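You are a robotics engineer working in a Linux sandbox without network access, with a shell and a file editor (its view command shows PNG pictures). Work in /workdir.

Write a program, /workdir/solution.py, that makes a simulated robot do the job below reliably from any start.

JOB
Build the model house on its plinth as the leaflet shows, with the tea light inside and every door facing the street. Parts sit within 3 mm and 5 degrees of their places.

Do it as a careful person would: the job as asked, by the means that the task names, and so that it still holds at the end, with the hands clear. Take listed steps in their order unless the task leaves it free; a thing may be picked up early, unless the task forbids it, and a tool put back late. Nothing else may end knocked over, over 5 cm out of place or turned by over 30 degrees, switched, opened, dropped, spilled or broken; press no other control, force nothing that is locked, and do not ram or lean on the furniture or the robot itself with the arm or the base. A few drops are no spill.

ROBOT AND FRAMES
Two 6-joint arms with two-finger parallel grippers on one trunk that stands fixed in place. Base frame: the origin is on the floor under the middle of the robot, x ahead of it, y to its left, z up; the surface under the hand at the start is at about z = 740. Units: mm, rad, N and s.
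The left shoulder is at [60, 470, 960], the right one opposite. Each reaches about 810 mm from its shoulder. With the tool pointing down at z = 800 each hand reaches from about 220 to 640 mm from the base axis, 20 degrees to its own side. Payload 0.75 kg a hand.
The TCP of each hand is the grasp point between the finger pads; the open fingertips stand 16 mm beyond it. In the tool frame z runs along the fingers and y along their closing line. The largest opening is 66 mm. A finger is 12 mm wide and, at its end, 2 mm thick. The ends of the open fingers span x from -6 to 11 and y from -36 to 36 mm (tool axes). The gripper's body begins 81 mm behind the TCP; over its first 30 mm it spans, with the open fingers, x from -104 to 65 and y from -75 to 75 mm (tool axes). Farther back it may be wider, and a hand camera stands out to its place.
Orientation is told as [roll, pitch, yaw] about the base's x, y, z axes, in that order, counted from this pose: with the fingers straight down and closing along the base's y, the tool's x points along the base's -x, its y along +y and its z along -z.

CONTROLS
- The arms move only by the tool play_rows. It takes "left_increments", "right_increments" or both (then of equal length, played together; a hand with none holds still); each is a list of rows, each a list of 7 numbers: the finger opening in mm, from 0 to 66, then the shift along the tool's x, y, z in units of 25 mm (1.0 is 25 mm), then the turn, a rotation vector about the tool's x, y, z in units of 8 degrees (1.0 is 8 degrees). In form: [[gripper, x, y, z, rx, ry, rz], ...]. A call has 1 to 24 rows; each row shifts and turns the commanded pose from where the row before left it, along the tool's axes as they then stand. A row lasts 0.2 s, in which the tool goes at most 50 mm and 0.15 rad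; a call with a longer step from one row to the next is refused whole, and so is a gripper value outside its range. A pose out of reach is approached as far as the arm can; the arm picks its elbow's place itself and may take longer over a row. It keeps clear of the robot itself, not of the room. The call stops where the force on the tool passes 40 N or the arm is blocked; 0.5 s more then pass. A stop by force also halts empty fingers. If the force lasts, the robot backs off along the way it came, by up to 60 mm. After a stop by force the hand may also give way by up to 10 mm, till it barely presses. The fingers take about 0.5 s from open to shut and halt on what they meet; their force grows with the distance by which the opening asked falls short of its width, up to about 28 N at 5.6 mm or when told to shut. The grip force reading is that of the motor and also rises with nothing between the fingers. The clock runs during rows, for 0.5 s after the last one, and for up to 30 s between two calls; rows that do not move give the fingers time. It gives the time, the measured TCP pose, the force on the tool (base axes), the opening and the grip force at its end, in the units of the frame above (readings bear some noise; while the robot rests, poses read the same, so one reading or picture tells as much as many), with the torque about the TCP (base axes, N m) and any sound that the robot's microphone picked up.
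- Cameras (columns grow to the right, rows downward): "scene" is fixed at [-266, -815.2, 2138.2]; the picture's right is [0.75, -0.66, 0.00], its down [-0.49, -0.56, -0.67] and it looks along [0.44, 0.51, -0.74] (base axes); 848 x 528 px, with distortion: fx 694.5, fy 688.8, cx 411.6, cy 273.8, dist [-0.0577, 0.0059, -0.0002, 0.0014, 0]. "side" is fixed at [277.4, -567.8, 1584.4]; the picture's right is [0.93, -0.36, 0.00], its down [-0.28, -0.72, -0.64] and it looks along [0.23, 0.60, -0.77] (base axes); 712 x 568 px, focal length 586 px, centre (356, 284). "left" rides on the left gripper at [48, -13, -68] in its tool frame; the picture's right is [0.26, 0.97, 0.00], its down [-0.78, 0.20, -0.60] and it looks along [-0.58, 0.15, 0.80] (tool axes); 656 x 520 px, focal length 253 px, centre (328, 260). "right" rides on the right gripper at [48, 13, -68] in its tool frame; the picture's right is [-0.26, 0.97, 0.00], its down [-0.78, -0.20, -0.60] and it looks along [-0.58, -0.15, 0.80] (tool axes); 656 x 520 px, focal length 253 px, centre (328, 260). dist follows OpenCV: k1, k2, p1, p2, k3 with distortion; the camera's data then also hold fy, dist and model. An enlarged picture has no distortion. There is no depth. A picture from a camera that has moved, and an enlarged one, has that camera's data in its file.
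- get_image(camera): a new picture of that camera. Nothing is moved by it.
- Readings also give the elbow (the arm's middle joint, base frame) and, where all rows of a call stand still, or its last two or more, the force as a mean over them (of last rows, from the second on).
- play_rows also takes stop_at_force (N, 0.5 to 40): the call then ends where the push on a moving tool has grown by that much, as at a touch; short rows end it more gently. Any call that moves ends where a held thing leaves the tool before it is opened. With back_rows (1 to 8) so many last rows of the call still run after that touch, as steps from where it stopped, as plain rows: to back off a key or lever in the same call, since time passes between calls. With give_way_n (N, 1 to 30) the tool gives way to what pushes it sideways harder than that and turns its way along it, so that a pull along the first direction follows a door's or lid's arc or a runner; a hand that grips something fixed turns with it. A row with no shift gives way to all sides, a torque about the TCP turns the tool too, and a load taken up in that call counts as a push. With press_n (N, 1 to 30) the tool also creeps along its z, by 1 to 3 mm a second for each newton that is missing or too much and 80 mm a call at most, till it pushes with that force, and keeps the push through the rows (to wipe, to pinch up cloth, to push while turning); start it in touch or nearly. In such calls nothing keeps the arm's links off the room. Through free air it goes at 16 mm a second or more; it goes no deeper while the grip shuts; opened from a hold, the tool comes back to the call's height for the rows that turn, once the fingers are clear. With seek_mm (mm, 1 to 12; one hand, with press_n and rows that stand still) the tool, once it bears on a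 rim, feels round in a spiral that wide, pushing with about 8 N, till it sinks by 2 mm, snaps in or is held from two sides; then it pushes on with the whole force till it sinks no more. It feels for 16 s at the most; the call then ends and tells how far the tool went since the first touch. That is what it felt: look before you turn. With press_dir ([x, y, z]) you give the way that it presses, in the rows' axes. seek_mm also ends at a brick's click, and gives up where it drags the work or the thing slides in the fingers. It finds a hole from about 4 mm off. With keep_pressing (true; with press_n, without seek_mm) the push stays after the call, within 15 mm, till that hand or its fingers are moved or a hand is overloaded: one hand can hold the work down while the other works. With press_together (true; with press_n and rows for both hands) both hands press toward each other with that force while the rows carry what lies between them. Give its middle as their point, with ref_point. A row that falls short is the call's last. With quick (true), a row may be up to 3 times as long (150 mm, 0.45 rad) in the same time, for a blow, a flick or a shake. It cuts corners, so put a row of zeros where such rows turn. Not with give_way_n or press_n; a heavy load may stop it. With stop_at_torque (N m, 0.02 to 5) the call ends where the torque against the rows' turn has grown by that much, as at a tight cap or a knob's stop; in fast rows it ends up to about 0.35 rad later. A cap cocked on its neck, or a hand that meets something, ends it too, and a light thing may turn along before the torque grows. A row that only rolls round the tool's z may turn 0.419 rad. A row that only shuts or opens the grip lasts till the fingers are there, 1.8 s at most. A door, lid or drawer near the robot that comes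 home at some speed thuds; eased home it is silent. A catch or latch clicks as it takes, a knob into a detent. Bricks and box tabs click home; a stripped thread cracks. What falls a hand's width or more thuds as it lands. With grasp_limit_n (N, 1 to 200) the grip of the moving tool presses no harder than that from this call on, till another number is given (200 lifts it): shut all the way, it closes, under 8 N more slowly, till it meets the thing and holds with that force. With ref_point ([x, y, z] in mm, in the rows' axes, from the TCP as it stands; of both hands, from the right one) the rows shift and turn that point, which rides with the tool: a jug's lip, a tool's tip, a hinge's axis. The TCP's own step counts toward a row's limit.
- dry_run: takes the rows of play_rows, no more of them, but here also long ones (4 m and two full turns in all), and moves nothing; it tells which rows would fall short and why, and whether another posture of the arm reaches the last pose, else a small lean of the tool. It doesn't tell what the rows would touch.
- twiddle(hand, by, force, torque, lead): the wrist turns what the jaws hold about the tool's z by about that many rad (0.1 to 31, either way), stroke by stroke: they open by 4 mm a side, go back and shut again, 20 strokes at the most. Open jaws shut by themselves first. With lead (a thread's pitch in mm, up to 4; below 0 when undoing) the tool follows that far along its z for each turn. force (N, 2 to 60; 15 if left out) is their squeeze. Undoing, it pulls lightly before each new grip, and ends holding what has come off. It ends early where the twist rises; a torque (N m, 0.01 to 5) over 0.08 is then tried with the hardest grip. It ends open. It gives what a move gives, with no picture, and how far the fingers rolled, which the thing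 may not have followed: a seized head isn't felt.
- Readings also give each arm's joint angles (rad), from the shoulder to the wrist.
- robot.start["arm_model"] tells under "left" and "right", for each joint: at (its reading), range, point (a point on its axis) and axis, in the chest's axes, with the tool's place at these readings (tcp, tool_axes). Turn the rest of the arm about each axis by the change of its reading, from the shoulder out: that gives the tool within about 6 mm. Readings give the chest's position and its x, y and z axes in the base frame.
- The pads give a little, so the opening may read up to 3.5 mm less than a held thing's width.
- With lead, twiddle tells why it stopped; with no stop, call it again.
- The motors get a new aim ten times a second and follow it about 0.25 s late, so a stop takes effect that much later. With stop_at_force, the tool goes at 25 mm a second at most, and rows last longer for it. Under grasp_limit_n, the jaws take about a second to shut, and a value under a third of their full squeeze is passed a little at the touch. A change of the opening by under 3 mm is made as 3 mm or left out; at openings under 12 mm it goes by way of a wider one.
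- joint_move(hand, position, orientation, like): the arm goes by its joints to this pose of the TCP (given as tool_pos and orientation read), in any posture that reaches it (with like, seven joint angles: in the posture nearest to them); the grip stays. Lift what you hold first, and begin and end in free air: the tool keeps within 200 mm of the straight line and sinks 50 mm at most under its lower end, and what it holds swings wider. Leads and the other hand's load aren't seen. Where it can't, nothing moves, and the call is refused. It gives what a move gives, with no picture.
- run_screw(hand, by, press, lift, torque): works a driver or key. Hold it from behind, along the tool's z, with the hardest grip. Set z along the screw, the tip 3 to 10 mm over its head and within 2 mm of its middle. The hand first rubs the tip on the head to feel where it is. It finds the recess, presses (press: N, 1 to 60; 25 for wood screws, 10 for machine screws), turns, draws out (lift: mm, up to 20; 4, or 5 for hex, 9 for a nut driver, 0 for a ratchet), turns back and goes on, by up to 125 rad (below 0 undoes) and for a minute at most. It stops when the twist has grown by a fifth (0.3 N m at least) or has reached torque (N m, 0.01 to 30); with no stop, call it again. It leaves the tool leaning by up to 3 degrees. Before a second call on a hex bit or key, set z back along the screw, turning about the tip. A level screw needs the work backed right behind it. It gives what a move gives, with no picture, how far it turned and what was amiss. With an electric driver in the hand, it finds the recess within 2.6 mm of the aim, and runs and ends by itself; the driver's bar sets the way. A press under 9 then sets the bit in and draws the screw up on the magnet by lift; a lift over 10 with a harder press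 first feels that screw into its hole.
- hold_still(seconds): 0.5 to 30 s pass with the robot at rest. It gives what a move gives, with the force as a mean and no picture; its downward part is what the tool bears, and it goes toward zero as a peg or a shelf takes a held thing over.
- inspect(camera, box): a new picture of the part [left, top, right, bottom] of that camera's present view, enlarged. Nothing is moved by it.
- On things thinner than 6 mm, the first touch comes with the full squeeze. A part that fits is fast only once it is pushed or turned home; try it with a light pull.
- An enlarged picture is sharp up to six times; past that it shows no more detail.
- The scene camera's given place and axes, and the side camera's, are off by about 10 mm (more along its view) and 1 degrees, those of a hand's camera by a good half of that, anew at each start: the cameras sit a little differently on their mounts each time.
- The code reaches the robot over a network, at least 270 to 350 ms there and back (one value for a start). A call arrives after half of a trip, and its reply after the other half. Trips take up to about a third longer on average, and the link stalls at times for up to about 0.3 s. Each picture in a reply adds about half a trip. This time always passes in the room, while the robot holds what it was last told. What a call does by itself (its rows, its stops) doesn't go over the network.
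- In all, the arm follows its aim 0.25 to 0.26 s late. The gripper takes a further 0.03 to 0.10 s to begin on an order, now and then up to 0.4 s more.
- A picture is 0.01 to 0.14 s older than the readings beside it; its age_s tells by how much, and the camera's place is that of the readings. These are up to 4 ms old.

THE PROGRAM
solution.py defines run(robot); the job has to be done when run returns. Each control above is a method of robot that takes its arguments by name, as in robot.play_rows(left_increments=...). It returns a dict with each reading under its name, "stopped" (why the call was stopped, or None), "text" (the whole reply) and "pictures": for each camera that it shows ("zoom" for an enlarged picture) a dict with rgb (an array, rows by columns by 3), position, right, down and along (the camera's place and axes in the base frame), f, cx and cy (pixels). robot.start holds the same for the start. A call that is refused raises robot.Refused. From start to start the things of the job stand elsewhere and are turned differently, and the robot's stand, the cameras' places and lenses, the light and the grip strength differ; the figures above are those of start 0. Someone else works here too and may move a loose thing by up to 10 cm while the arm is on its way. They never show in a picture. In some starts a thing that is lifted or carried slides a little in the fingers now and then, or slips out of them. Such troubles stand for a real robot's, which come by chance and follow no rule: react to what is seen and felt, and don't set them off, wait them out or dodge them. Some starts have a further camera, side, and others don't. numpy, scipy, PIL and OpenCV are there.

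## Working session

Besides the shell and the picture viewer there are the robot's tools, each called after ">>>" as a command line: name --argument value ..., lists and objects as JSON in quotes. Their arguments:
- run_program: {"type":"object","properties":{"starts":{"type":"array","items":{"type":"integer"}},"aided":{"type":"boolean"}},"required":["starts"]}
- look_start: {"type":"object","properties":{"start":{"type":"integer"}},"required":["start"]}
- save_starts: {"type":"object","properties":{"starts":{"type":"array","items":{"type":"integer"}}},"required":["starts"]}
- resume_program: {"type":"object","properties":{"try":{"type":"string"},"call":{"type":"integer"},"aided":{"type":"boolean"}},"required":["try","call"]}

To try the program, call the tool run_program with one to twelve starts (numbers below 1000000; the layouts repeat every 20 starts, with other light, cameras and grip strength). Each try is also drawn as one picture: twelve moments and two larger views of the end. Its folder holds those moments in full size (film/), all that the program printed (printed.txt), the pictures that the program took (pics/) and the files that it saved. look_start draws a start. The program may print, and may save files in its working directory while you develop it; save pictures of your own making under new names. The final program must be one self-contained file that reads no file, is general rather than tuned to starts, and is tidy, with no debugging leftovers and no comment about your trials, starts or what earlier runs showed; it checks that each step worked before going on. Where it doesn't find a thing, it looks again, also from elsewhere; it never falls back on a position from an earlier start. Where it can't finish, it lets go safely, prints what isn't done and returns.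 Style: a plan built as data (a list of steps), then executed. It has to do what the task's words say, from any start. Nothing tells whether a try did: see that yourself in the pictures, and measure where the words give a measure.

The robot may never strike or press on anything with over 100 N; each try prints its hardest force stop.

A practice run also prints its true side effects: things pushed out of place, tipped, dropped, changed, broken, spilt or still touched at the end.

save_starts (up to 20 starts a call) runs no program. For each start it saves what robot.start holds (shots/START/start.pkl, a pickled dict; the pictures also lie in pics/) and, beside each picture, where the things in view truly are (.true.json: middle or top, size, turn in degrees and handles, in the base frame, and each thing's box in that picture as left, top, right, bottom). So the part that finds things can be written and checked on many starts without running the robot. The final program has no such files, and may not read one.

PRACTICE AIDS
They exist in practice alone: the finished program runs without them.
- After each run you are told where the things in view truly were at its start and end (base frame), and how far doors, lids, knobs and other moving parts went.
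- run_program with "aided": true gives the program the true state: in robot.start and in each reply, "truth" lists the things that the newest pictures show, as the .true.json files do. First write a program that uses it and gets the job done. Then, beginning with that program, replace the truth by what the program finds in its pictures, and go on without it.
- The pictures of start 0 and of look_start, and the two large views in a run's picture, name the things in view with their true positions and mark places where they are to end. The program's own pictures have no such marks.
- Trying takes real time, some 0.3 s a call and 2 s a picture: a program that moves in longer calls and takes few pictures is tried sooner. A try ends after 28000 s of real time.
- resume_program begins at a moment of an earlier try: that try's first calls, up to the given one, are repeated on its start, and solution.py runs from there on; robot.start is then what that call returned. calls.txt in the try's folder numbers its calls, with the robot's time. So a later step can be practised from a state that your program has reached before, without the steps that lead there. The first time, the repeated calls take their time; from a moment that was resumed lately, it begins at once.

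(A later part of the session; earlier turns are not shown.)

```bash
cd /workdir && cat src/d*.py src/e_parts.py
```

```text
# ----------------------------------------------------------------------------------------------
# The arm's geometry, as read and as it truly is
# ----------------------------------------------------------------------------------------------

UPPER_ARM, ELBOW_SET, FOREARM, HAND = 300.0, 60.0, 300.0, 199.75
FINGERS_DOWN = np.diag([-1.0, 1.0, -1.0])
LEAST = np.array([-2.0, -1.2, 0.72, -2.4, 0.25, -2.95])
MOST = np.array([2.0, 1.215, 2.8, 2.4, 2.1, 2.95])
FAULT_SPREAD = np.concatenate([[0.03, 0.03, 0.03, 0.05, 0.04, 0.04], spread((50, 50, 6), (0.5, 0.5, 10)),
                               spread(5, 0.7)])


def forward(joints):
    """The tool's pose from the shoulder."""
    q1, q2, q3, q4, q5, q6 = joints
    elbow = turn(2, q1) @ turn(1, q2) @ shift(ELBOW_SET, 0, UPPER_ARM)
    wrist = elbow @ turn(1, q3) @ shift(z=FOREARM) @ turn(2, q4)
    return wrist @ turn(1, q5) @ turn(2, q6) @ shift(z=HAND)


def backward(poses):
    """The joint angles, elbow up, for one or many poses from the shoulder."""
    axes = poses[..., :3, :3]
    x, y, z = np.moveaxis(poses[..., :3, 3] - HAND * axes[..., 2], -1, 0)
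    upper = np.hypot(UPPER_ARM, ELBOW_SET)
    bend = np.arccos(np.clip((x * x + y * y + z * z - upper ** 2 - FOREARM ** 2) / (2 * upper * FOREARM), -1, 1))
    slope = np.arctan2(np.hypot(x, y), z) - np.arctan2(FOREARM * np.sin(bend), upper + FOREARM * np.cos(bend))
    q1, lean = np.arctan2(y, x), np.arctan2(ELBOW_SET, UPPER_ARM)
    outward = np.cos(q1)[..., None] * axes[..., 0, :] + np.sin(q1)[..., None] * axes[..., 1, :]
    across = np.cos(q1)[..., None] * axes[..., 1, :] - np.sin(q1)[..., None] * axes[..., 0, :]
    cosine, sine = np.cos(slope + bend)[..., None], np.sin(slope + bend)[..., None]
    below, along = cosine * outward - sine * axes[..., 2, :], sine * outward + cosine * axes[..., 2, :]
    return np.stack([q1, slope - lean, bend + lean, np.arctan2(across[..., 2], below[..., 2]),
                     np.arccos(np.clip(along[..., 2], -1, 1)), np.arctan2(along[..., 1], -along[..., 0])], -1)


def workable(joints, margin=0.0):
    return ((joints > LEAST + margin) & (joints < MOST - margin)).all(-1)


def tool_reading(reply, hand):
    axes = Rotation.from_euler("xyz", reply[hand + "_orientation"]).as_matrix() @ FINGERS_DOWN
    return frame(reply[hand + "_tool_pos"], axes)


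def camera_reading(picture):
    left, _, right = np.linalg.svd(np.column_stack([picture["right"], picture["down"], picture["along"]]))
    return frame(picture["position"], left @ right)


class Linkage:
    """Relates an arm's readings to where its camera and fingers truly are.

    The faults (joint zeros, the shoulder's seat, the camera's mount) are learnt from sightings of the plinth.
    """

    def __init__(self, start, hand):
        self.shoulder = shift(*np.add(start["chest position"], start["arm_model"][hand]["point"][1]))
        self.mount = inv(tool_reading(start, hand)) @ camera_reading(start["pictures"][hand])
        self.sightings = []
        self.adopt(np.zeros(18))

    def adopt(self, faults):
        self.faults = faults
        self.true_shoulder = nudged(self.shoulder, faults[6:12])
        self.true_mount = nudged(self.mount, faults[12:])

    def joints_read(self, pose):
        return backward(inv(self.shoulder) @ pose)

    def tool(self, joints):
        return self.true_shoulder @ forward(joints + self.faults[:6])

    def camera(self, joints):
        return self.tool(joints) @ self.true_mount

    def joints_for(self, tools):
        """The readings at which the tool truly has these poses."""
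        return backward(inv(self.true_shoulder) @ tools) - self.faults[:6]

    def sensitivity(self, joints):
        """How the camera's pose depends on the faults."""
        faults, here, columns = self.faults, self.camera(joints), []
        for step in np.diag(FAULT_SPREAD * 1e-3):
            self.adopt(faults + step)
            columns.append(gap(self.camera(joints), here))
        self.adopt(faults)
        return np.column_stack(columns) / (FAULT_SPREAD * 1e-3)

    def learn(self, joints, camera, covariance):
        """Takes in that the camera was seen to have this pose at these readings."""
        weight = np.linalg.inv(covariance + np.diag(spread(0.25, 0.04) ** 2))
        self.sightings.append((joints, camera, weight))
        for _ in range(3):
            hessian, gradient = np.diag(FAULT_SPREAD ** -2), -self.faults / FAULT_SPREAD ** 2
            for joints, camera, weight in self.sightings:
                miss, slopes = gap(camera, self.camera(joints)), self.sensitivity(joints)
                trust = 1 / (1 + miss @ weight @ miss / 25) if len(self.sightings) > 4 else 1
                hessian += trust * slopes.T @ weight @ slopes
                gradient += trust * slopes.T @ weight @ miss
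            self.adopt(self.faults + np.linalg.solve(hessian, gradient))
# ----------------------------------------------------------------------------------------------
# The kit. A part's frame has x toward the back of the house, y to the left, and z up from its base.
# ----------------------------------------------------------------------------------------------

Pinch = namedtuple("Pinch", "point axis width cost")


def block(x0, x1, y0, y1, z0, z1, rounding=0.0):
    """A solid box whose upright edges may be rounded."""
    return [(x0 + x1) / 2, (y0 + y1) / 2, (z0 + z1) / 2, (x1 - x0) / 2, (y1 - y0) / 2, (z1 - z0) / 2, rounding]


def slab(depth, width, z0, z1, x=0.0, y=0.0):
    return block(x - depth / 2, x + depth / 2, y - width / 2, y + width / 2, z0, z1)


def rod(radius, z0, z1):
    return block(-radius, radius, -radius, radius, z0, z1, radius)


def rim(depth, width, wall, z0, z1):
    return ([slab(wall, width, z0, z1, x=side * (depth - wall) / 2) for side in (-1, 1)]
            + [slab(depth, wall, z0, z1, y=side * (width - wall) / 2) for side in (-1, 1)])


class Kind:
    """A sort of thing: its look, the room it takes, where it can be pinched and how it can lie.

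    turns is its symmetry about z; ups are its own directions that can point up when it is at rest.
    """

    def __init__(self, shape, solids, pinches=(), turns=1, ups=(Z,), looks_round=False):
        self.shape, self.solids = shape.finish(), np.array(solids, float)
        self.pinches, self.turns, self.ups, self.looks_round = pinches, turns, ups, looks_round
        self.low = (self.solids[:, :3] - self.solids[:, 3:6]).min(0)
        self.high = (self.solids[:, :3] + self.solids[:, 3:6]).max(0)
        self.vividness = EVIDENCE.max(1)[self.shape.spot_materials].mean()


def spigot(shape, depth, z0, z1, x=0.0):
    """A chamfered wooden tongue from z0 to z1, which may point up or down."""
    knee = z1 - 1.5 * np.sign(z1 - z0)
    rings = [ring + [x, 0, 0] for ring in (centred(depth, 42.2, z0), centred(depth, 42.2, knee),
                                           centred(depth - 2.9, 39.3, z1))]
    return shape.loft(rings, "wood", top="wood") if z1 > z0 else shape.loft(rings[::-1], "wood", bottom="wood")


def footed(depth, width, height):
    """The rings of a box with a chamfered foot."""
    return [centred(depth - 2.7, width - 2.7, 0), centred(depth, width, 1.35), centred(depth, width, height)]


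def plinth_kind():
    shape = Shape(4.0).loft([centred(150, 130, -PLINTH_HEIGHT), centred(150, 130, 0)], "brown", outlined=False)
    shape.face(oblong(-75, -63, -65, 65, 0), "grey").face(oblong(-63, 75, -65, 65, 0), "paving")
    for i in range(9):
        shape.stroke([-63, 13 * i - 52, 0], [75, 13 * i - 52, 0], "paving")
        shape.stroke([15 * i - 60, -65, 0], [15 * i - 60, 65, 0], "paving")
    shape.face(centred(8.3, 8.3, 0.06) + LAMP_HOLE, "dark")
    shape.loft([centred(36.2, 42.2, 0) + HOUSE_SITE, centred(36.2, 42.2, 4.8) + HOUSE_SITE], "wood", top="wood")
    shape.face(circle(15.6, 4.86, 24) + HOUSE_SITE, "paving")
    pads = HOUSE_SITE[0] - 27.1, HOUSE_SITE[0] + 27.1
    for x in pads:
        spigot(shape, 18, 0, 8, x)
    return Kind(shape, [slab(150, 130, -PLINTH_HEIGHT, 0), slab(72.2, 42.2, 0, 4.8, HOUSE_SITE[0]),
                        *(slab(18, 42.2, 0, 8, x) for x in pads)])


def surround_kind():
    """The bounds of the work area around the plinth: leaflet and shelf behind it, other things beside it."""
    shape = Shape(40.0).loft([oblong(190, 400, -600, 600, -PLINTH_HEIGHT), oblong(330, 400, -600, 600, 300)], "white")
    solids = [block(188 + 25 * i, 450, -600, 600, -PLINTH_HEIGHT, 30 + 60 * i) for i in range(7)]
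    solids.append(block(170, 450, -600, 600, 400, 600))
    return Kind(shape, solids + [slab(400, 200, -PLINTH_HEIGHT, 75, 50, y) for y in (-545, 545)])


def room_kind(depth, width, z0, z1):
    """Room to be kept out of."""
    return Kind(Shape(200.0).loft([centred(depth, width, z) for z in (z0, z1)], "dark"), [slab(depth, width, z0, z1)])


def board_kind():
    return Kind(Shape(8.0).loft([centred(210, 260, 0), centred(210, 260, BOARD_HEIGHT)], "wood", top="wood"),
                [slab(210, 260, 0, BOARD_HEIGHT)], turns=2)


def storey_kind(colour, prints):
    shape = Shape().loft([centred(80, 50, 0), centred(80, 50, 46), centred(73, 43, 46), centred(73, 43, 0),
                          centred(80, 50, 0)], colour)
    for y0, y1, z0, z1, material in prints:
        shape.print_on_end(-40.1, y0, y1, z0, z1, material)
    shape.print_on_end(40.1, -5.2, 5.2, 24.8, 35, "cream")
    pinches = [Pinch((x, 0, z), Y, 50, abs(x) / 12 + abs(z - 28) / 20) for x in (-24, -12, 0, 12, 24) for z in (14, 30)]
    pinches += [Pinch((x, y, z), X, 3.5, 7) for x in (-38.25, 38.25) for y in (-12, 0, 12) for z in (7, 39)]
    pinches += [Pinch((x, y, z), Y, 3.5, 6 + abs(x) / 12) for x in (-20, 0, 20) for y in (-23.25, 23.25)
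                for z in (9, 37)]
    pinches += [Pinch((x, 0, 23), Z, 46, 4) for x in (-37, 37)]
    pinches += [Pinch((0, y, 23), Z, 46, 2) for y in (-22, 22)]
    return Kind(shape, rim(80, 50, 3.5, 0, 46), pinches, ups=(Z, -Z, Y, -Y, X, -X))


def floor_kind():
    shape = Shape().loft([oblong(-66, 42, -27, 27, z) for z in (6, 11)], "white", top="white", bottom="white")
    spigot(spigot(shape, 72.2, 11, 19), 72.2, 6, 0)
    rails = (-65.8, -63.9, -26.8, 26.8), (-63.9, -41.5, -26.8, -24.9), (-63.9, -41.5, 24.9, 26.8)
    for rail in rails:
        shape.loft([oblong(*rail, 20.7), oblong(*rail, 22.5)], "dark", top="dark")
    bars = [(-64.85, y) for y in np.linspace(-25.85, 25.85, 11)]
    for x, y in bars + [(x, y) for x in np.linspace(-59.3, -42.5, 4) for y in (-25.85, 25.85)]:
        shape.loft([centred(1.7, 1.7, z) + [x, y, 0] for z in (11, 20.7)], "dark", outlined=False)
    pinches = [Pinch((x, 0, 10), Y, 54, abs(x + 6) / 12) for x in (-30, -18, -6, 6, 18, 30)]
    pinches += [Pinch((-64.85, y, 19), X, 2, 25) for y in (-12, 0, 12)]
    solids = [block(-66, 42, -27, 27, 6, 11), slab(72.2, 42.2, 0, 19), *(block(*rail, 11, 22.5) for rail in rails)]
    return Kind(shape, solids, pinches, ups=(Z, -Z))


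def roof_kind():
    shape = Shape().loft([centred(84, 54, z) for z in (6, 11, 19)], ["white", "grey"], bottom="white")
    spigot(shape, 72.2, 6, 0)
    for x in -BAY, BAY:
        bay = [centred(37.5, 48, z) + [x, 0, 0] for z in (19, 11)]
        shape.loft([centred(42, 54, 19) + [np.sign(x) * 21, 0, 0], *bay], "grey", top="white")
    pinches = [Pinch((x, 0, 11.5), Y, 54, abs(x) / 12) for x in (-24, -12, 0, 12, 24)]
    pinches += [Pinch((x, 0, 17.5), X, 3, 8) for x in (-40.5, 0, 40.5)]
    solids = [slab(72.2, 42.2, 0, 6), slab(84, 54, 6, 11), slab(3, 54, 11, 19), *rim(84, 54, 3, 11, 19)]
    return Kind(shape, solids, pinches, turns=2, ups=(Z, -Z, X, Y))


def hut_kind():
    shape = Shape().loft(footed(36.8, 46.8, 29.8), "white", bottom="white")
    shape.loft([centred(39.2, 48.2, 29.8), centred(39.2, 48.2, 30.3), centred(2, 48.2, 42.8)], "red", "red", "red")
    shape.print_on_end(-18.5, -9.6, 9.6, 1.8, 26.5, "green").print_on_end(-18.6, -6.3, 6.3, 15.9, 23.6, "cream")
    pinches = [Pinch((x, 0, 21), Y, 47, abs(x) / 8) for x in (-8, 0, 8)]
    pinches += [Pinch((0, y, 21), X, 38, 2 + abs(y) / 8) for y in (-10, 0, 10)]
    solids = [slab(36.7, 46.8, 0, 30), slab(36.7, 46.8, 30, 34), slab(22, 46.8, 34, 39), slab(10, 46.8, 39, 43)]
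    return Kind(shape, solids, pinches, ups=(Z, Y, -Y, X, -X))


def tank_kind():
    shape = Shape().loft(footed(36.5, 46.8, 14), "blue", top="blue", bottom="blue")
    drum = shift(z=26.1) @ turn(0, np.pi / 2)
    shape.loft([apply(drum, circle(r, z)) for r, z in ((3, -24), (14, -20), (14, 20), (3, 24))],
               "steel", top="steel", bottom="steel")
    shape.loft([circle(5, 39, 10), circle(5, 42.2, 10)], "blue", top="blue")
    pinches = [Pinch((x, 0, z), Y, 47, abs(x) / 8 + cost) for x in (-6, 0, 6) for z, cost in ((10, 0), (16, 1))]
    pinches += [Pinch((0, y, 8), X, 37, 2 + abs(y) / 8) for y in (-10, 0, 10)]
    solids = [slab(36.7, 46.8, 0, 14), slab(28, 46.8, 14, 36), slab(18, 44, 36, 42)]
    return Kind(shape, solids, pinches, turns=2, ups=(Z, Y, X))


def trough_kind():
    shape = Shape().loft(footed(21.3, 46, 21.2), "clay", top="clay", bottom="clay")
    ring = np.sign(circle(1, 0, 16)) * np.abs(circle(1, 0, 16)) ** 0.6
    shape.loft([ring * [9.3 - inset, 21.5 - inset, 0] + [0, 0, z]
                for inset, z in ((0, 21.2), (0.4, 25.8), (2.2, 28.6), (5.7, 30.3))], "leaf", top="leaf")
    pinches = [Pinch((x, 0, z), Y, 46, abs(x) / 8 + cost) for x in (-3, 0, 3) for z, cost in ((12, 0), (20, 0.5))]
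    pinches += [Pinch((0, y, 14), X, 21.3, 1 + abs(y) / 8) for y in (-10, 0, 10)]
    return Kind(shape, [slab(21.3, 46, 0, 22), slab(19, 44, 22, 31)], pinches, turns=2, ups=(Z, X, Y, -Z))


def around(z, width, cost):
    """Pinches from all sides on something round."""
    return [Pinch((0, 0, z), turn(2, angle)[:3, 1], width, cost) for angle in np.arange(12) * 15 * DEG]


def tea_light_kind():
    shape = Shape().loft([circle(15, 0.5, 24), circle(15, 19.8, 24)], "white", top="white", bottom="white")
    shape.loft([circle(r, z, 10) for r, z in ((2, 19.8), (4.4, 25.2), (0.7, 36))], "flame", top="flame")
    return Kind(shape, [rod(15, 0, 19.8), rod(4.4, 19.8, 36)], around(13.5, 30, 0), 24, (Z, X), looks_round=True)


def lamp_kind():
    profile = ((7.8, 14), (7.8, 18), (5.7, 20), (5.4, 44.5), (3.4, 47.5), (3.1, 99.5), (5, 99.5), (8.5, 113.5),
               (10.4, 113.5), (1, 121))
    shape = Shape().loft([circle(r, z, 12) for r, z in profile], ["dark"] * 6 + ["cream", "dark", "dark"], "dark")
    shape.loft([centred(7.4, 7.4, 0), centred(7.4, 7.4, 14)], "dark", bottom="dark")
    solids = [rod(4, 0, 14), rod(7.8, 14, 19), rod(5.5, 19, 46), rod(3.3, 46, 100), rod(10, 100, 121)]
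    return Kind(shape, solids, around(36, 11, 0) + around(62, 6.6, 2), 4, (Z, X), looks_round=True)


def holder_kind():
    return Kind(Shape().loft([centred(27.5, 27.5, 0), centred(27.5, 27.5, HOLDER_HEIGHT)], "wood", top="wood"),
                [slab(27.5, 27.5, 0, HOLDER_HEIGHT)], turns=4)


TABLE_HEIGHT, PLINTH_HEIGHT, BOARD_HEIGHT, HOLDER_HEIGHT = 740.0, 26.0, 8.0, 15.5
HOUSE_SITE, LAMP_HOLE, BAY = np.array([22.2, 0, 0]), np.array([-50.0, -48, 0]), 20.25
SHOP_FRONT = (-22.1, 22.1, 33.8, 42.5, "red"), (-20.2, 20.2, 20.7, 33.8, "grey"), (-20.2, 20.2, 0, 20.7, "cream")
FLAT_FRONT = ((-19.2, 19.2, 36.8, 39.9, "white"), (-17.6, -8.1, 0, 36.7, "green"), (-8.1, 8.1, 0, 36.7, "cream"),
              (8.1, 17.6, 0, 36.7, "green"))
KINDS = {
    "plinth": plinth_kind(), "board": board_kind(), "holder": holder_kind(), "surround": surround_kind(),
    "unexplored": room_kind(400, 1000, 0, 135), "clutter": room_kind(480, 1000, 0, 55),
    "stand": room_kind(290, 1300, -250, -120),
    "shop storey": storey_kind("yellow", SHOP_FRONT), "teal storey": storey_kind("teal", FLAT_FRONT),
    "pink storey": storey_kind("pink", FLAT_FRONT), "tea light": tea_light_kind(), "floor": floor_kind(),
    "trough": trough_kind(), "roof": roof_kind(), "hut": hut_kind(), "tank": tank_kind(), "lamp": lamp_kind(),
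}


class Thing(Body):
    def __init__(self, name, pose):
        self.name, self.kind = name, KINDS[name]
        self.examined, self.failed_grasps = False, []
        self.colour = self.edges = self.merit = 0.0
        super().__init__(self.kind.shape, pose)

    @property
    def middle(self):
        return apply(self.pose, self.shape.middle)

    @property
    def corners(self):
        return apply(self.pose, self.shape.corners)

    @property
    def quality(self):
        """How well it matches the pictures that it was found in, from about 0 to 1."""
        return 0.3 * self.colour + 0.7 * self.edges
```

```bash
cd /workdir && cat src/e_search.py src/f*.py
```

```text
# ----------------------------------------------------------------------------------------------
# Finding a thing in pictures: a search by colour, then a fit to the edges
# ----------------------------------------------------------------------------------------------

CONVINCING = 0.56
QUARTER_TURNS = [frame(np.zeros(3), axes) for axes in Rotation.create_group("O").as_matrix()]


def lying(kind, up):
    """The pose that rests a thing at height zero, its middle over the origin, with this direction of it up."""
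    axis = np.cross(up, Z) if abs(up[2]) < 0.99 else X
    tipped = nudged(np.eye(4), [0, 0, 0, *unit(axis) * np.arccos(up[2])]) @ shift(*-kind.shape.middle)
    return shift(z=-apply(tipped, kind.shape.corners)[:, 2].min()) @ tipped


def twins(kind):
    """The turns after which a thing is the same as before."""
    return [turn(2, 2 * np.pi * i / kind.turns) for i in range(kind.turns)]


def nearest_twin(kind, pose, other):
    """Of the poses that are the same for this kind, the one nearest to the other. A round thing takes any turn."""
    if kind.looks_round:
        return pose @ turn(2, heading(inv(pose) @ other))
    return min((pose @ twin for twin in twins(kind)), key=lambda twin: apart(twin, other)[1])


def displacement(kind, pose, other):
    """How far the farthest corner has to go from one pose to the other, symmetry allowed for."""
    moved = apply(nearest_twin(kind, pose, other), kind.shape.corners) - apply(other, kind.shape.corners)
    return np.linalg.norm(moved, axis=1).max()


def jostled(poses, middle, doubt, count):
    """For each pose, itself and random poses around it, turned about the thing's middle."""
    steps = RANDOM.normal(size=(len(poses), count, 6)) * doubt * RANDOM.uniform(0.2, 1.3, (len(poses), count, 1))
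    steps[:, 0] = 0
    moved = np.repeat(poses[:, None], count, 1)
    turns = Rotation.from_rotvec(steps[..., 3:].reshape(-1, 3)).as_matrix().reshape(len(poses), count, 3, 3)
    moved[..., :3, :3] = turns @ moved[..., :3, :3]
    moved[..., :3, 3] += steps[..., :3] + (poses[:, None, :3, :3] - moved[..., :3, :3]) @ middle
    return moved


class Search:
    """Looks for one kind of thing in some views. Known things may hide it; what the claimed ones cover is not it."""

    def __init__(self, name, views, known=(), claimed=()):
        self.name, self.kind, self.shape = name, KINDS[name], KINDS[name].shape
        self.views, self.known = views, known
        self.codes = [view.codes_beside(claimed) for view in views]

    def colour(self, poses, count, masks=None):
        """For each pose, the evidence summed over the area that shows, and that area (mm2 at 300 mm).

        Masks tell exactly which spots each view sees; without them that is estimated.
        """
        shape, sums = self.shape, np.zeros((2, len(poses)))
        spots, normals = shape.spots[:count].T.astype(np.float32), shape.spot_normals[:count].T.astype(np.float32)
        for (index, view), first in itertools.product(enumerate(self.views), range(0, len(poses), 2000)):
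            local = (inv(view.pose) @ poses[first:first + 2000]).astype(np.float32)
            eyes = unit(-np.einsum("nji,nj->ni", local[:, :3, :3], local[:, :3, 3]) - shape.middle)
            x, y, z = np.moveaxis(local[:, :3, :3] @ spots + local[:, :3, 3:], 1, 0)
            scale = np.float32(view.f) / np.maximum(z, 1)
            columns = np.clip(x * scale + float(view.centre[0] + 0.5), 0, view.size[0] - 1).astype(int)
            rows = np.clip(y * scale + float(view.centre[1] + 0.5), 0, view.size[1] - 1).astype(int)
            seen = self.codes[index][rows, columns]
            areas = np.maximum(eyes.astype(np.float32) @ normals, 0) * (seen != UNSEEN) * (scale * 300 / view.f) ** 2
            areas *= masks[index] if masks else shape.exposure[(eyes @ DIRECTIONS.T).argmax(1), :count]
            evidence = EVIDENCE[shape.spot_materials[:count], seen]
            sums[:, first:first + 2000] += (areas * evidence).sum(1), areas.sum(1)
        return sums * shape.area / count

    def share_alike(self, places, offsets, codes):
        """For each place, the share of the points around it that show one of the thing's own colours."""
        own = set(self.shape.spot_materials)
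        alike = EVIDENCE[list(own - {MATERIALS.index("wood")} or own)].max(0) > 0.8
        pixels = [np.clip(view.project(places[:, None] + offsets)[0] + 0.5, 0, view.size - 1).astype(int)
                  for view in self.views]
        return np.mean([alike[seen[at[..., 1], at[..., 0]]] for seen, at in zip(codes, pixels)], (0, 2))

    def distinct(self, poses, scores, count, spacing, crowd=6):
        """The best poses that differ by the spacing, with no more than a crowd in any one place."""
        poses, chosen = poses[np.argsort(-scores)], []
        middles, corners = poses[:, :3] @ [*self.shape.middle, 1], self.shape.corners[::len(self.shape.corners) // 16 + 1]
        placed = corners @ poses[:, :3, :3].transpose(0, 2, 1) + poses[:, None, :3, 3]
        free, neighbours = np.ones(len(poses), bool), np.zeros(len(poses))
        while free.any() and len(chosen) < count:
            index = free.argmax()
            chosen.append(poses[index])
            neighbours += np.linalg.norm(middles - middles[index], axis=1) < self.shape.radius
            free &= neighbours < crowd
            for twin in twins(self.kind):
                near = np.flatnonzero(free & (np.abs(middles - middles[index]).max(1) < spacing))
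                free[near] = np.abs(placed[near] - apply(poses[index] @ twin, corners)).max((1, 2)) > spacing
        return np.array(chosen)

    def at_rest(self, low, high, level):
        """The likeliest poses in which the thing rests within the box from low to high, at level(places)."""
        pitch = np.clip(np.sort(self.shape.high - self.shape.low)[1] / 7, 4, 14)
        places = np.array([[x, y, 0] for x in np.arange(low[0], high[0], pitch)
                           for y in np.arange(low[1], high[1], pitch)])
        places[:, 2] = level(places)
        radius = self.shape.radius
        inner = np.concatenate([circle(size * radius, 15, 12) for size in (0.1, 0.25, 0.4, 0.55)])
        within = self.share_alike(places, inner, self.codes)
        places = places[within > 0.2 * np.sort(within)[-20:][0]]
        alone = (1 - self.share_alike(places, circle(1.25 * radius, 15), [view.codes for view in self.views])) ** 2
        stances = [turn(2, yaw * DEG) @ lying(self.kind, up) for up in self.kind.ups
                   for yaw in range(0, 360 // self.kind.turns if abs(up[2]) > 0.5 else 360, 20)]
        poses, alone = np.tile(stances, (len(places), 1, 1)), np.repeat(alone, len(stances))
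        poses[:, :3, 3] += np.repeat(places, len(stances), 0)
        kept = np.argsort(-alone * self.colour(poses, 64)[0])[:4000]
        return self.distinct(poses[kept], alone[kept] * self.colour(poses[kept], 300)[0], 20, 0.4 * radius, 5)

    def lowest(self, poses):
        return (poses[..., 2, :3] @ self.shape.corners.T).min(-1) + poses[..., 2, 3]

    def climb(self, poses, doubt, leeway, rounds):
        """Improves each pose by trial, while its lowest corner rises or sinks by the leeway at most."""
        start = self.lowest(poses)[:, None]
        for share in np.geomspace(1, 0.15, rounds):
            tried = jostled(poses, self.shape.middle, doubt * share, 36)
            rise = self.lowest(tried) - start
            tried[..., 2, 3] += np.clip(rise, -leeway, leeway) - rise
            scores = self.colour(tried.reshape(-1, 4, 4), 450)[0].reshape(len(poses), -1)
            poses, scores = tried[np.arange(len(poses)), scores.argmax(1)], scores.max(1)
        return poses, scores

    def fitted(self, pose, doubt=spread(4, 6), reach=2.5):
        """The thing, fitted to the edges from this pose on and rated. Standing upright is a little likelier."""
        thing = Thing(self.name, pose).believe(doubt)
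        outlines = fit(self.views, [thing], self.known, reach, finest=0.25)
        for view in self.views:
            view.pose = view.expected
        spots = apply(thing.pose, self.shape.spots[:1500])
        masks = [view.sees(spots, [thing, *self.known]) for view in self.views]
        evidence, shown = self.colour(thing.pose[None], len(spots), masks)[:, 0]
        support = np.concatenate([np.zeros(4), *(outline.support for outline in outlines)])
        thing.colour, thing.edges = evidence / max(shown, 200) / self.kind.vividness, support.mean()
        thing.merit = evidence + 6 * self.shape.spacing * (support - 0.45).sum() + 0.07 * shown * thing.pose[2, 2]
        return thing.believe(None)

    def best(self, poses, doubt, leeway):
        """The best thing that comes of these rough poses, if any is at all like it."""
        if not len(poses):
            return None
        poses = self.distinct(*self.climb(poses, doubt, leeway, 14), 7, 5, 2)
        evidence, shown = self.colour(poses, 900)
        things = [self.fitted(pose) for pose in poses[evidence > 0.35 * self.kind.vividness * shown]]
        thing = max(things, key=lambda thing: thing.merit * thing.edges, default=None)
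        return self.right_way_round(thing) if thing and thing.quality > 0.45 else None

    def near(self, pose, doubt):
        """The thing at about this pose, else within the doubt of it, else None."""
        thing = self.fitted(pose, doubt / 3, 3.5)
        if thing.quality < CONVINCING + 0.12:
            poses = jostled(pose[None], self.shape.middle, doubt, 1500)[0]
            poses = self.distinct(poses, self.colour(poses, 300)[0], 8, 4, 8)
            poses = self.distinct(*self.climb(poses, doubt / 3, 20, 12), 4, 2, 4)
            thing = self.likeliest(thing, poses, 1.1)
        return thing if thing.quality > CONVINCING else None

    def likeliest(self, thing, poses, loyalty):
        """The thing, unless one fitted from these poses is better by the factor loyalty."""
        rival = max(map(self.fitted, poses), key=lambda rival: rival.merit * rival.edges)
        return rival if rival.merit * rival.edges > loyalty * thing.merit * thing.edges else thing

    def right_way_round(self, thing, loyalty=1.0):
        """The thing, or a better one among the poses that take up about the same room."""
        middle, size = shift(*self.shape.middle), self.shape.high - self.shape.low
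        poses = [thing.pose @ middle @ quarter @ inv(middle) for quarter in QUARTER_TURNS
                 if np.abs(np.abs(quarter[:3, :3]) @ size / size - 1).max() < 0.3]
        return self.likeliest(thing, self.distinct(*self.climb(np.array(poses), spread(2.5, 4), 5, 7), 7, 4, 7), loyalty)
# ----------------------------------------------------------------------------------------------
# The gripper's outline, and the room around it
# ----------------------------------------------------------------------------------------------

WIDEST = 66.0
EITHER_CAMERA = (48, 13, -68), (48, -13, -68)
PAD = np.array([3.3, 0.0, 13.0])
FINGER = (oblong(-19, 21, 7, 25, -72), oblong(-25.5, 27.5, 5.5, 24, -44), oblong(-16.5, 19, 4, 19.5, -23.3),
          oblong(-1.6, 8.2, 0, 1.7, 16.7))


def finger_shape(rings, margin=0.0):
    grown = [ring + margin * np.array([[-1, -1, 0], [1, -1, 0], [1, 1, 0], [-1, 1, 0]]) for ring in rings]
    grown[-1] = grown[-1] + margin * Z
    return Shape(2.0).loft(grown, "dark", top="dark").finish()


def finger_seats(opening):
    """Where the two fingers sit in the tool's frame; the second is mirrored."""
    return shift(y=opening / 2), shift(y=-opening / 2) @ np.diag([1.0, -1, 1, 1])


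def skin(rings, spacing):
    """Points all over a row of rings."""
    def between(a, b):
        return np.linspace(a, b, int(np.linalg.norm(b - a, axis=-1).max() / spacing) + 2)
    layers = np.concatenate([between(low, high) for low, high in zip(rings, rings[1:])])
    return np.concatenate([between(ring[i - 1], ring[i])[1:] for ring in layers for i in range(len(ring))])


FINGER_SCREEN = finger_shape(FINGER, 1.2)
FINGER_POINTS = np.concatenate([skin(FINGER[:3], 12), skin(FINGER[2:], 3.5)])
PALM_POINTS = np.concatenate([
    skin([oblong(-18, 24, -75, 75, z) for z in (-96, -71)], 14),
    skin([oblong(-38, 12, -20, 20, z) for z in (-130, -84)], 16),
    skin([oblong(-82, -50, -29, 29, -136), oblong(-106, -52, -29, 29, -115), oblong(-104, -96, -29, 29, -94)], 14),
    skin([circle(40, -235, 10), circle(40, -132, 10)], 22)])
CAMERA_POINTS = skin([oblong(-7, 7, -10, 10, -23), oblong(-11, 11, -11, 11, -12), oblong(-5, 5, -9, 9, -1)], 10)


def gripper_cloud(opening, cameras):
    """Points on the gripper in the tool's frame, and the extra room that each asks for."""
    points = np.concatenate([*(apply(seat, FINGER_POINTS) for seat in finger_seats(opening)), PALM_POINTS,
                             *(CAMERA_POINTS + camera + [7.5, 0, 2] for camera in cameras)])
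    return points, np.interp(points[:, 2], [-140, -70, -20], [9, 5, 0])


def distance_to(solids, points):
    beyond = np.abs(points[:, None] - solids[:, :3]) - solids[:, 3:6]
    flat = beyond[..., :2] + solids[:, 6:]
    side = np.hypot(*np.maximum(flat, 0).transpose(2, 0, 1)) + np.minimum(flat.max(-1), 0) - solids[:, 6]
    height = beyond[..., 2]
    return (np.hypot(np.maximum(side, 0), np.maximum(height, 0)) + np.minimum(np.maximum(side, height), 0)).min(1)


def clearance(cloud, tools, things, enough=25.0, table=True):
    """The least room between the cloud, at any of the tool poses, and the table or the things."""
    points = np.concatenate([apply(tool, cloud[0]) for tool in tools])
    extra = np.tile(cloud[1], len(tools))
    room = min(enough, (points[:, 2] - extra).min() - TABLE_HEIGHT) if table else enough
    for thing in things:
        local = apply(inv(thing.pose), points)
        near = np.maximum(thing.kind.low - local, local - thing.kind.high).max(1) - extra < room
        if near.any():
            room = min(room, (distance_to(thing.kind.solids, local[near]) - extra[near]).min())
    return room
```

```bash
cd /workdir && cat src/g*.py src/h*.py
```

```text
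# ----------------------------------------------------------------------------------------------
# Moving an arm and taking pictures with it
# ----------------------------------------------------------------------------------------------

SHOULDER_LIFT = np.array([0.0, -1, 0, 0, 0, 0])
JOINT_PLAY = np.array([0.0045, 0, 0.006, 0, 0, 0])
PLAY_PER_REACH = np.array([0, 2.25e-5, 0, 0, 0, 0])
LEAST_STEP = np.array([0.0005, 0.002, 0.0025, 0, 0, 0])
AHEAD = np.array([550.0, 0.0, TABLE_HEIGHT])
CLEAR_SIGHT = turn(0, 0.36)
Load = namedtuple("Load", "thing grip width")
BRISK, CAREFUL, GENTLE = 44.0, 14.0, 6.0


class Mishap(Exception):
    """A step did not go as planned."""


class Arm:
    def __init__(self, robot, hand):
        self.robot, self.hand = robot, hand
        self.side = 1 if hand == "left" else -1
        self.link = Linkage(robot.start, hand)
        self.asked, self.load, self.paving = WIDEST, None, USUAL_PAVING
        self.read(robot.start)
        self.anchor()

    def read(self, reply):
        self.joints = self.link.joints_read(tool_reading(reply, self.hand))
        self.opening = reply[self.hand + "_opening"]

    @property
    def tool(self):
        return self.link.tool(self.joints)

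    @property
    def holding(self):
        return self.load is not None and max(0.6, self.load.width - 6) < self.opening < self.load.width + 5

    def anchor(self):
        """Takes it that the arm is told to be where it is. Its sag from the command has to be learnt anew."""
        self.command, self.sag, self.sag_doubt = self.joints, np.zeros(6), 100.0

    def send(self, commands):
        """Plays one row for each set of joint angles. Gives False if the arm could not follow them all."""
        for first in range(0, len(commands), 24):
            rows = []
            for command in commands[first:first + 24]:
                step = inv(forward(self.command)) @ forward(command)
                spin = Rotation.from_matrix(step[:3, :3]).as_rotvec()
                rows.append([float(value) for value in (self.asked, *step[:3, 3] / 25, *spin / (8 * DEG))])
                self.command = command
            try:
                reply = self.robot.play_rows(**{self.hand + "_increments": rows})
            except self.robot.Refused as refusal:
                self.anchor()
                raise Mishap(f"a move of the {self.hand} arm was refused: {refusal}") from refusal
            self.read(reply)
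            if reply["stopped"]:
                self.anchor()
                raise Mishap(reply["stopped"])
            if "out of reach" in reply["text"]:
                self.anchor()
                return False
        return True

    def set_fingers(self, opening):
        self.asked = float(np.clip(opening, 0, WIDEST))
        self.send([self.command] * 2)

    def glide(self, stops, pace, touching=False):
        """Goes through the stops in joint space, leading each joint that is to turn by the play of its friction."""
        play = JOINT_PLAY + PLAY_PER_REACH * np.hypot(*forward(self.joints)[:2, 3])
        corners, start, here = [self.command], self.joints, self.joints
        for stop in stops:
            way = np.sign(stop - here) * (np.abs(stop - here) > LEAST_STEP)
            here, before = np.where(way != 0, stop, here), here
            corners += [within_reach(joints - self.sag + way * play) for joints in (before, here)]
        if self.send(paced(corners, pace)) and not touching:
            lag = self.joints - self.command
            sag = np.where(way != 0, lag + way * play, np.clip(self.sag, lag - play, lag + play))
            self.sag_doubt += 0.1 + (np.abs(self.joints - start).max() / 0.06) ** 2
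            self.sag_doubt /= self.sag_doubt + 1
            self.sag = self.sag + self.sag_doubt * (sag - self.sag)
        if apart(forward(self.joints), forward(here))[0] > 30:
            raise Mishap(f"the {self.hand} arm falls short")

    def relax(self):
        """Takes the push off whatever the hand touches."""
        self.glide([self.joints], GENTLE, touching=True)

    def slide(self, goal, pace=CAREFUL, touching=False):
        """Takes the tool straight to the goal."""
        start = self.tool
        step = gap(goal, start)
        count = int(np.linalg.norm(step[:3]) / 20) + 1
        stops = self.link.joints_for(np.array([nudged(start, step * (i + 1) / count) for i in range(count)]))
        self.glide(stops, pace, touching)

    def settle(self, goal, tolerance):
        """Brings the tool to the goal, correcting till it is within the tolerance (twice that in height)."""
        self.slide(shift(z=3) @ goal, GENTLE)
        for _ in range(4):
            self.slide(goal, GENTLE)
            if np.linalg.norm(gap(goal, self.tool)[:3] * [1, 1, 0.5]) < tolerance:
                break

    def offset(self, pose):
        """Where the held part is, counted from this pose."""
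        return (self.tool @ self.load.grip - pose)[:3, 3]

    def carry_to(self, pose, height, pace=GENTLE, touching=False):
        """Takes the held part straight to this height over the pose."""
        self.slide(shift(z=height) @ pose @ inv(self.load.grip), pace, touching)

    def line_up(self, pose, height, tolerance):
        """Brings the held part to about this height over the pose, and there into line with it."""
        self.carry_to(pose, height + 4)
        for attempt in range(5):
            self.carry_to(pose, np.clip(self.offset(pose)[2], height - 1, height + 1) if attempt else height)
            if np.hypot(*self.offset(pose)[:2]) < tolerance:
                break

    def press(self, pose, push):
        """Lowers the held part to the pose, aiming deeper by the push (mm). Gives the height that is left."""
        height = self.offset(pose)[2]
        for _ in range(7):
            self.carry_to(pose, max(-push, height - 5), touching=True)
            before, height = height, self.offset(pose)[2]
            if height < 1.2 + max(0, -push) or before - height < 0.7:
                break
        return height

    def bare_cloud(self, opening):
        return gripper_cloud(opening, [self.link.true_mount[:3, 3]])

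    def cloud(self):
        """The gripper with what it holds."""
        points, extra = self.bare_cloud(self.opening)
        if self.load:
            held = apply(self.load.grip, self.load.thing.shape.points[::2])
            points, extra = np.concatenate([points, held]), np.concatenate([extra, np.zeros(len(held))])
        return points, extra

    def route(self, goal, things):
        """The stops of a way to the goal that clears the things: as low as is safe, else as clear as can be."""
        cloud, ends, clutter = self.cloud(), (self.joints, goal), Thing("clutter", shift(*AHEAD))
        tools = [self.link.tool(joints) for joints in ends]
        wanted = min(20, *(clearance(cloud, [tool], things) - 1 for tool in tools))
        best = -np.inf, None
        for height, fold in itertools.product((0, 110, 140, 180, 220, 280, 340), (0, 0.5)):
            raised = [joints + SHOULDER_LIFT * max(0, TABLE_HEIGHT + height - tool[2, 3])
                      / np.hypot(*forward(joints)[:2, 3]) for joints, tool in zip(ends, tools)]
            middle = np.mean(raised, 0) + fold * np.array([0, -0.7, 1, 0, 0, 0])
            stops = [raised[0], middle, raised[1], goal]
            room = clearance(cloud, [self.link.tool(joints) for joints in paced([self.joints, *stops], 20)], things)
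            high = clearance(cloud, [self.link.tool(joints) for joints in paced(stops[:3], 20)], [*things, clutter])
            if room >= wanted and high >= 20:
                return stops
            best = max(best, (min(room - wanted, high - 20), stops), key=lambda rated: rated[0])
        if best[0] < -15:
            raise Mishap(f"the {self.hand} arm finds no clear way")
        return best[1]

    def travel(self, goal, things):
        self.glide(self.route(goal, things), BRISK)

    def viewpoint(self, target, sight, things):
        """Joint angles that show the target clear of the fingers, as nearly as can be from this sight.

        A sight is azimuth, dip, range and roll, as for the right arm; the left one mirrors it.
        """
        changes = sorted(itertools.product(range(-4, 5), range(-2, 3), range(-2, 3), range(-8, 10)),
                         key=lambda change: np.dot(change, change))
        cameras = [shift(*target) @ turn(2, -self.side * azimuth * DEG) @ turn(1, (90 + dip) * DEG)
                   @ shift(z=-distance) @ turn(2, (90 - self.side * roll) * DEG) @ inv(CLEAR_SIGHT)
                   for azimuth, dip, distance, roll in sight + np.array(changes) * (15, 10, 30, 20)]
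        tools = np.array(cameras) @ inv(self.link.true_mount)
        joints, cloud = self.link.joints_for(tools), self.cloud()
        for index in np.flatnonzero(workable(joints, 0.15)):
            if clearance(cloud, tools[index][None], things) >= 15:
                return joints[index]
        raise Mishap(f"the {self.hand} camera finds no viewpoint")

    def snap(self, points=None, margin=0.0):
        """A picture, enlarged as far as it still holds the points with a margin (mm) around them."""
        camera = self.robot.start["pictures"][self.hand]
        box = zoom_box(View(camera, self.link.camera(self.joints)), points, margin)
        if box:
            picture = self.robot.inspect(camera=self.hand, box=box)["pictures"]["zoom"]
        else:
            picture = self.robot.get_image(camera=self.hand)["pictures"][self.hand]
        joints = self.link.joints_read(camera_reading(picture) @ inv(self.link.mount))
        screens = [(FINGER_SCREEN, inv(self.link.true_mount) @ seat) for seat in finger_seats(self.opening)]
        view = View(picture, self.link.camera(joints), screens=screens, paving=self.paving)
        view.joints = joints
        return view


def within_reach(joints):
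    return np.clip(joints, LEAST - [0, 0, 0.15, 0.1, 0.15, 0.05], MOST + [0, 0.015, 0.02, 0.1, 0.05, 0.05])


def paced(corners, pace):
    """Joint angles, one set a row, along the corners; the tool speeds up to the pace (mm a row) and slows again."""
    fine = np.concatenate([np.linspace(a, b, int(np.abs(b - a).max() / 0.05) + 2)[1:]
                           for a, b in zip([corners[0], *corners], corners)])
    poses = np.array([forward(joints) for joints in fine])
    shifts = np.linalg.norm(np.diff(poses[:, :3, 3], axis=0), axis=1)
    spins = np.linalg.norm(np.diff(poses[:, :3, :3], axis=0), axis=(1, 2)) / np.sqrt(2)
    effort = np.concatenate([[0], np.cumsum(np.maximum(shifts, 310 * spins) / pace + 1e-9)])
    for count in itertools.count(1):
        speeds = np.minimum(np.minimum(np.arange(count) + 1, count - np.arange(count)) / 2.5, 1)
        if speeds.sum() >= effort[-1]:
            break
    marks = np.cumsum(speeds) * effort[-1] / speeds.sum()
    return np.column_stack([np.interp(marks, effort, angles) for angles in fine.T])


def zoom_box(view, points, margin):
    if points is None:
        return None
    pixels, depth = view.project(points)
    border = (margin * view.f / np.maximum(depth, 20))[:, None]
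    low, high = np.clip((pixels - border).min(0), 0, view.size), np.clip((pixels + border).max(0), 0, view.size)
    share = max(0.2, *(high - low) / view.size)
    if share > 0.85:
        return None
    corner = np.clip((low + high - share * view.size) / 2, 0, (1 - share) * view.size)
    return [int(value) for value in (*corner, *(corner + share * view.size))]
# ----------------------------------------------------------------------------------------------
# What is where on the table
# ----------------------------------------------------------------------------------------------

PLINTH_SIGHTS = (40, 60, 380, 170), (110, 55, 280, -150), (90, 40, 280, 0), (-10, 40, 280, 0), (-10, 40, 330, -150)
SURVEY_SIGHTS = (-30, 55, 400, 180), (10, 75, 400, -160), (50, 55, 400, 180)
Area = namedtuple("Area", "views low high")


class Site:
    def __init__(self, arms):
        self.arms, self.plinth = arms, None
        self.fixtures, self.parts = [], []
        self.unexplored = [Thing("unexplored", shift(*AHEAD))]

    @property
    def things(self):
        return self.fixtures + self.parts

    def obstacles(self, but=None):
        left, right = (self.arms[hand].link.true_shoulder[:3, 3] for hand in ("left", "right"))
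        stand = Thing("stand", shift(*(left + right) / 2) @ turn(2, np.arctan2(right[0] - left[0], left[1] - right[1])))
        return [thing for thing in (*self.things, *self.unexplored, stand) if thing is not but]

    def search(self, part, *views):
        return Search(part.name, views, [thing for thing in self.things if thing is not part])

    def level(self, places):
        """The height of the table, or of the board or plinth on it, at these places."""
        levels = np.full(len(places), TABLE_HEIGHT + (BOARD_HEIGHT / 2 if self.unexplored else 0))
        for thing in self.fixtures:
            if thing.name in ("board", "plinth"):
                middle, half = thing.kind.solids[0, :3], thing.kind.solids[0, 3:6]
                over = (np.abs(apply(inv(thing.pose), places) - middle)[:, :2] < half[:2]).all(1)
                levels[over] = thing.pose[2, 3] + middle[2] + half[2]
        return levels

    def look(self, arm, target, sight, points=None, margin=0.0):
        arm.travel(arm.viewpoint(target, sight, self.obstacles()), self.obstacles())
        return arm.snap(points, margin)

    def calibrate(self, arm):
        """Looks at the plinth from several sides, to find it and to learn the arm's faults."""
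        pavings = []
        for sight in PLINTH_SIGHTS * 2:
            target = self.plinth.middle if self.plinth else AHEAD
            known = self.plinth and arm.link.sightings
            view = self.look(arm, target, sight, self.plinth.corners if known else None, 45)
            search = Search("plinth", [view])
            reach = 90 if self.plinth else 140
            rough = search.at_rest(target - reach, target + reach, lambda places: TABLE_HEIGHT)
            seen = search.best(rough, spread(12, 4), 40)
            if not seen or seen.quality < CONVINCING + 0.1:
                continue
            if not self.plinth:
                level = shift(*seen.pose[:2, 3], TABLE_HEIGHT + PLINTH_HEIGHT) @ turn(2, heading(seen.pose))
                self.plinth = Thing("plinth", level)
                self.fixtures += [self.plinth, Thing("surround", level)]
            view.pose = self.plinth.pose @ inv(seen.pose) @ view.pose
            fit([view.believe(spread(10, 3))], [self.plinth], reach=0.6)
            arm.link.learn(view.joints, view.pose, view.covariance)
            pavings.append(self.paving_in(view))
            arm.paving = np.median(pavings, 0)
            if len(pavings) == len(PLINTH_SIGHTS):
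                return
        if len(pavings) < 3:
            raise Mishap(f"the {arm.hand} camera does not make out the plinth")

    def paving_in(self, view):
        shape = self.plinth.shape
        spots = apply(self.plinth.pose, shape.spots[shape.spot_materials == MATERIALS.index("paving")])
        pixels = view.project(spots[view.sees(spots, [self.plinth])])[0]
        return np.median(tints(lookup(view.rgb, pixels[None])[0]), 0)

    def survey(self, arm, middle, half):
        """Pictures of a square of the table from three sides."""
        low, high = middle - [half, half, 0], middle + [half, half, 0]
        corners = np.concatenate([oblong(low[0], high[0], low[1], high[1], middle[2] + z) for z in (0, 60)])
        return Area([self.look(arm, middle + 10 * Z, sight, corners, 20) for sight in SURVEY_SIGHTS], low, high)

    def close_views(self, arm, points, axis):
        """Two enlarged pictures of the points: one along this axis, as nearly as the arm can, and one across."""
        middle = (points.min(0) + points.max(0)) / 2
        outward = middle - arm.link.true_shoulder[:3, 3]
        azimuth, along = (-arm.side * np.arctan2(way[1], way[0]) / DEG for way in (outward, axis))
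        aside = (along - azimuth + 90) % 180 - 90
        distance = 190 + np.linalg.norm(points - middle, axis=1).max()
        return [self.look(arm, middle, (azimuth + angle, dip, distance, 180), points, 22).believe(spread(0.6, 0.1))
                for angle, dip in ((aside - np.copysign(65, aside), 55), (aside, 40))]

    def deserted(self, part, view):
        """Whether the view shows bare table or board where the part should be."""
        shape, bare = part.shape, [MATERIALS.index(name) for name in ("table", "wood")]
        spots, materials = apply(part.pose, shape.spots[:600]), shape.spot_materials[:600]
        shown = view.sees(spots, self.things) & ~np.isin(materials, [*bare, MATERIALS.index("steel")])
        columns, rows = np.rint(view.project(spots[shown])[0]).astype(int).T
        codes = view.codes[rows, columns]
        vacant = (EVIDENCE[bare][:, codes].max(0) > 0.5) & (EVIDENCE[materials[shown], codes] < 0)
        return vacant.sum() > 15 + 0.3 * len(codes)

    def offer(self, name, area):
        search = Search(name, area.views, self.things, [thing for thing in self.things if thing.name != "board"])
        rough = search.at_rest(area.low, area.high, self.level)
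        return search.best(rough, spread(5, 10 if search.kind.pinches else (0.1, 0.1, 6)), 6)

    def census(self, names, areas):
        """Finds the named things in the areas, the plainest first. Gives the names of those not found."""
        missing, offers = list(names), {}
        while missing:
            for key in itertools.product(dict.fromkeys(missing), range(len(areas))):
                if key not in offers:
                    offers[key] = self.offer(key[0], areas[key[1]])
            key = max(offers, key=lambda key: offers[key].quality if offers[key] else 0)
            found = offers[key]
            if not found or found.quality < CONVINCING:
                break
            (self.parts if found.kind.pinches else self.fixtures).append(found)
            missing.remove(found.name)
            offers = {key: offer for key, offer in offers.items() if key[0] in missing and not (
                offer and np.linalg.norm(offer.middle - found.middle) < offer.shape.radius + found.shape.radius)}
        return missing

    def note_holder(self, lamp, views):
        """Adds the block that the lamp stands in. Its square shows how the lamp's hidden peg is turned."""
        search, foot = Search("holder", views, self.things), shift(*lamp.pose[:3, 3] - 2 * Z)
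        holder = max((search.fitted(foot @ turn(2, yaw * DEG), spread(0.7, (0.3, 0.3, 8)), 1.5)
                      for yaw in range(0, 90, 10)), key=lambda thing: thing.edges)
        lamp.pose = shift(*lamp.pose[:3, 3]) @ turn(2, heading(holder.pose))
        self.fixtures.append(holder)
```

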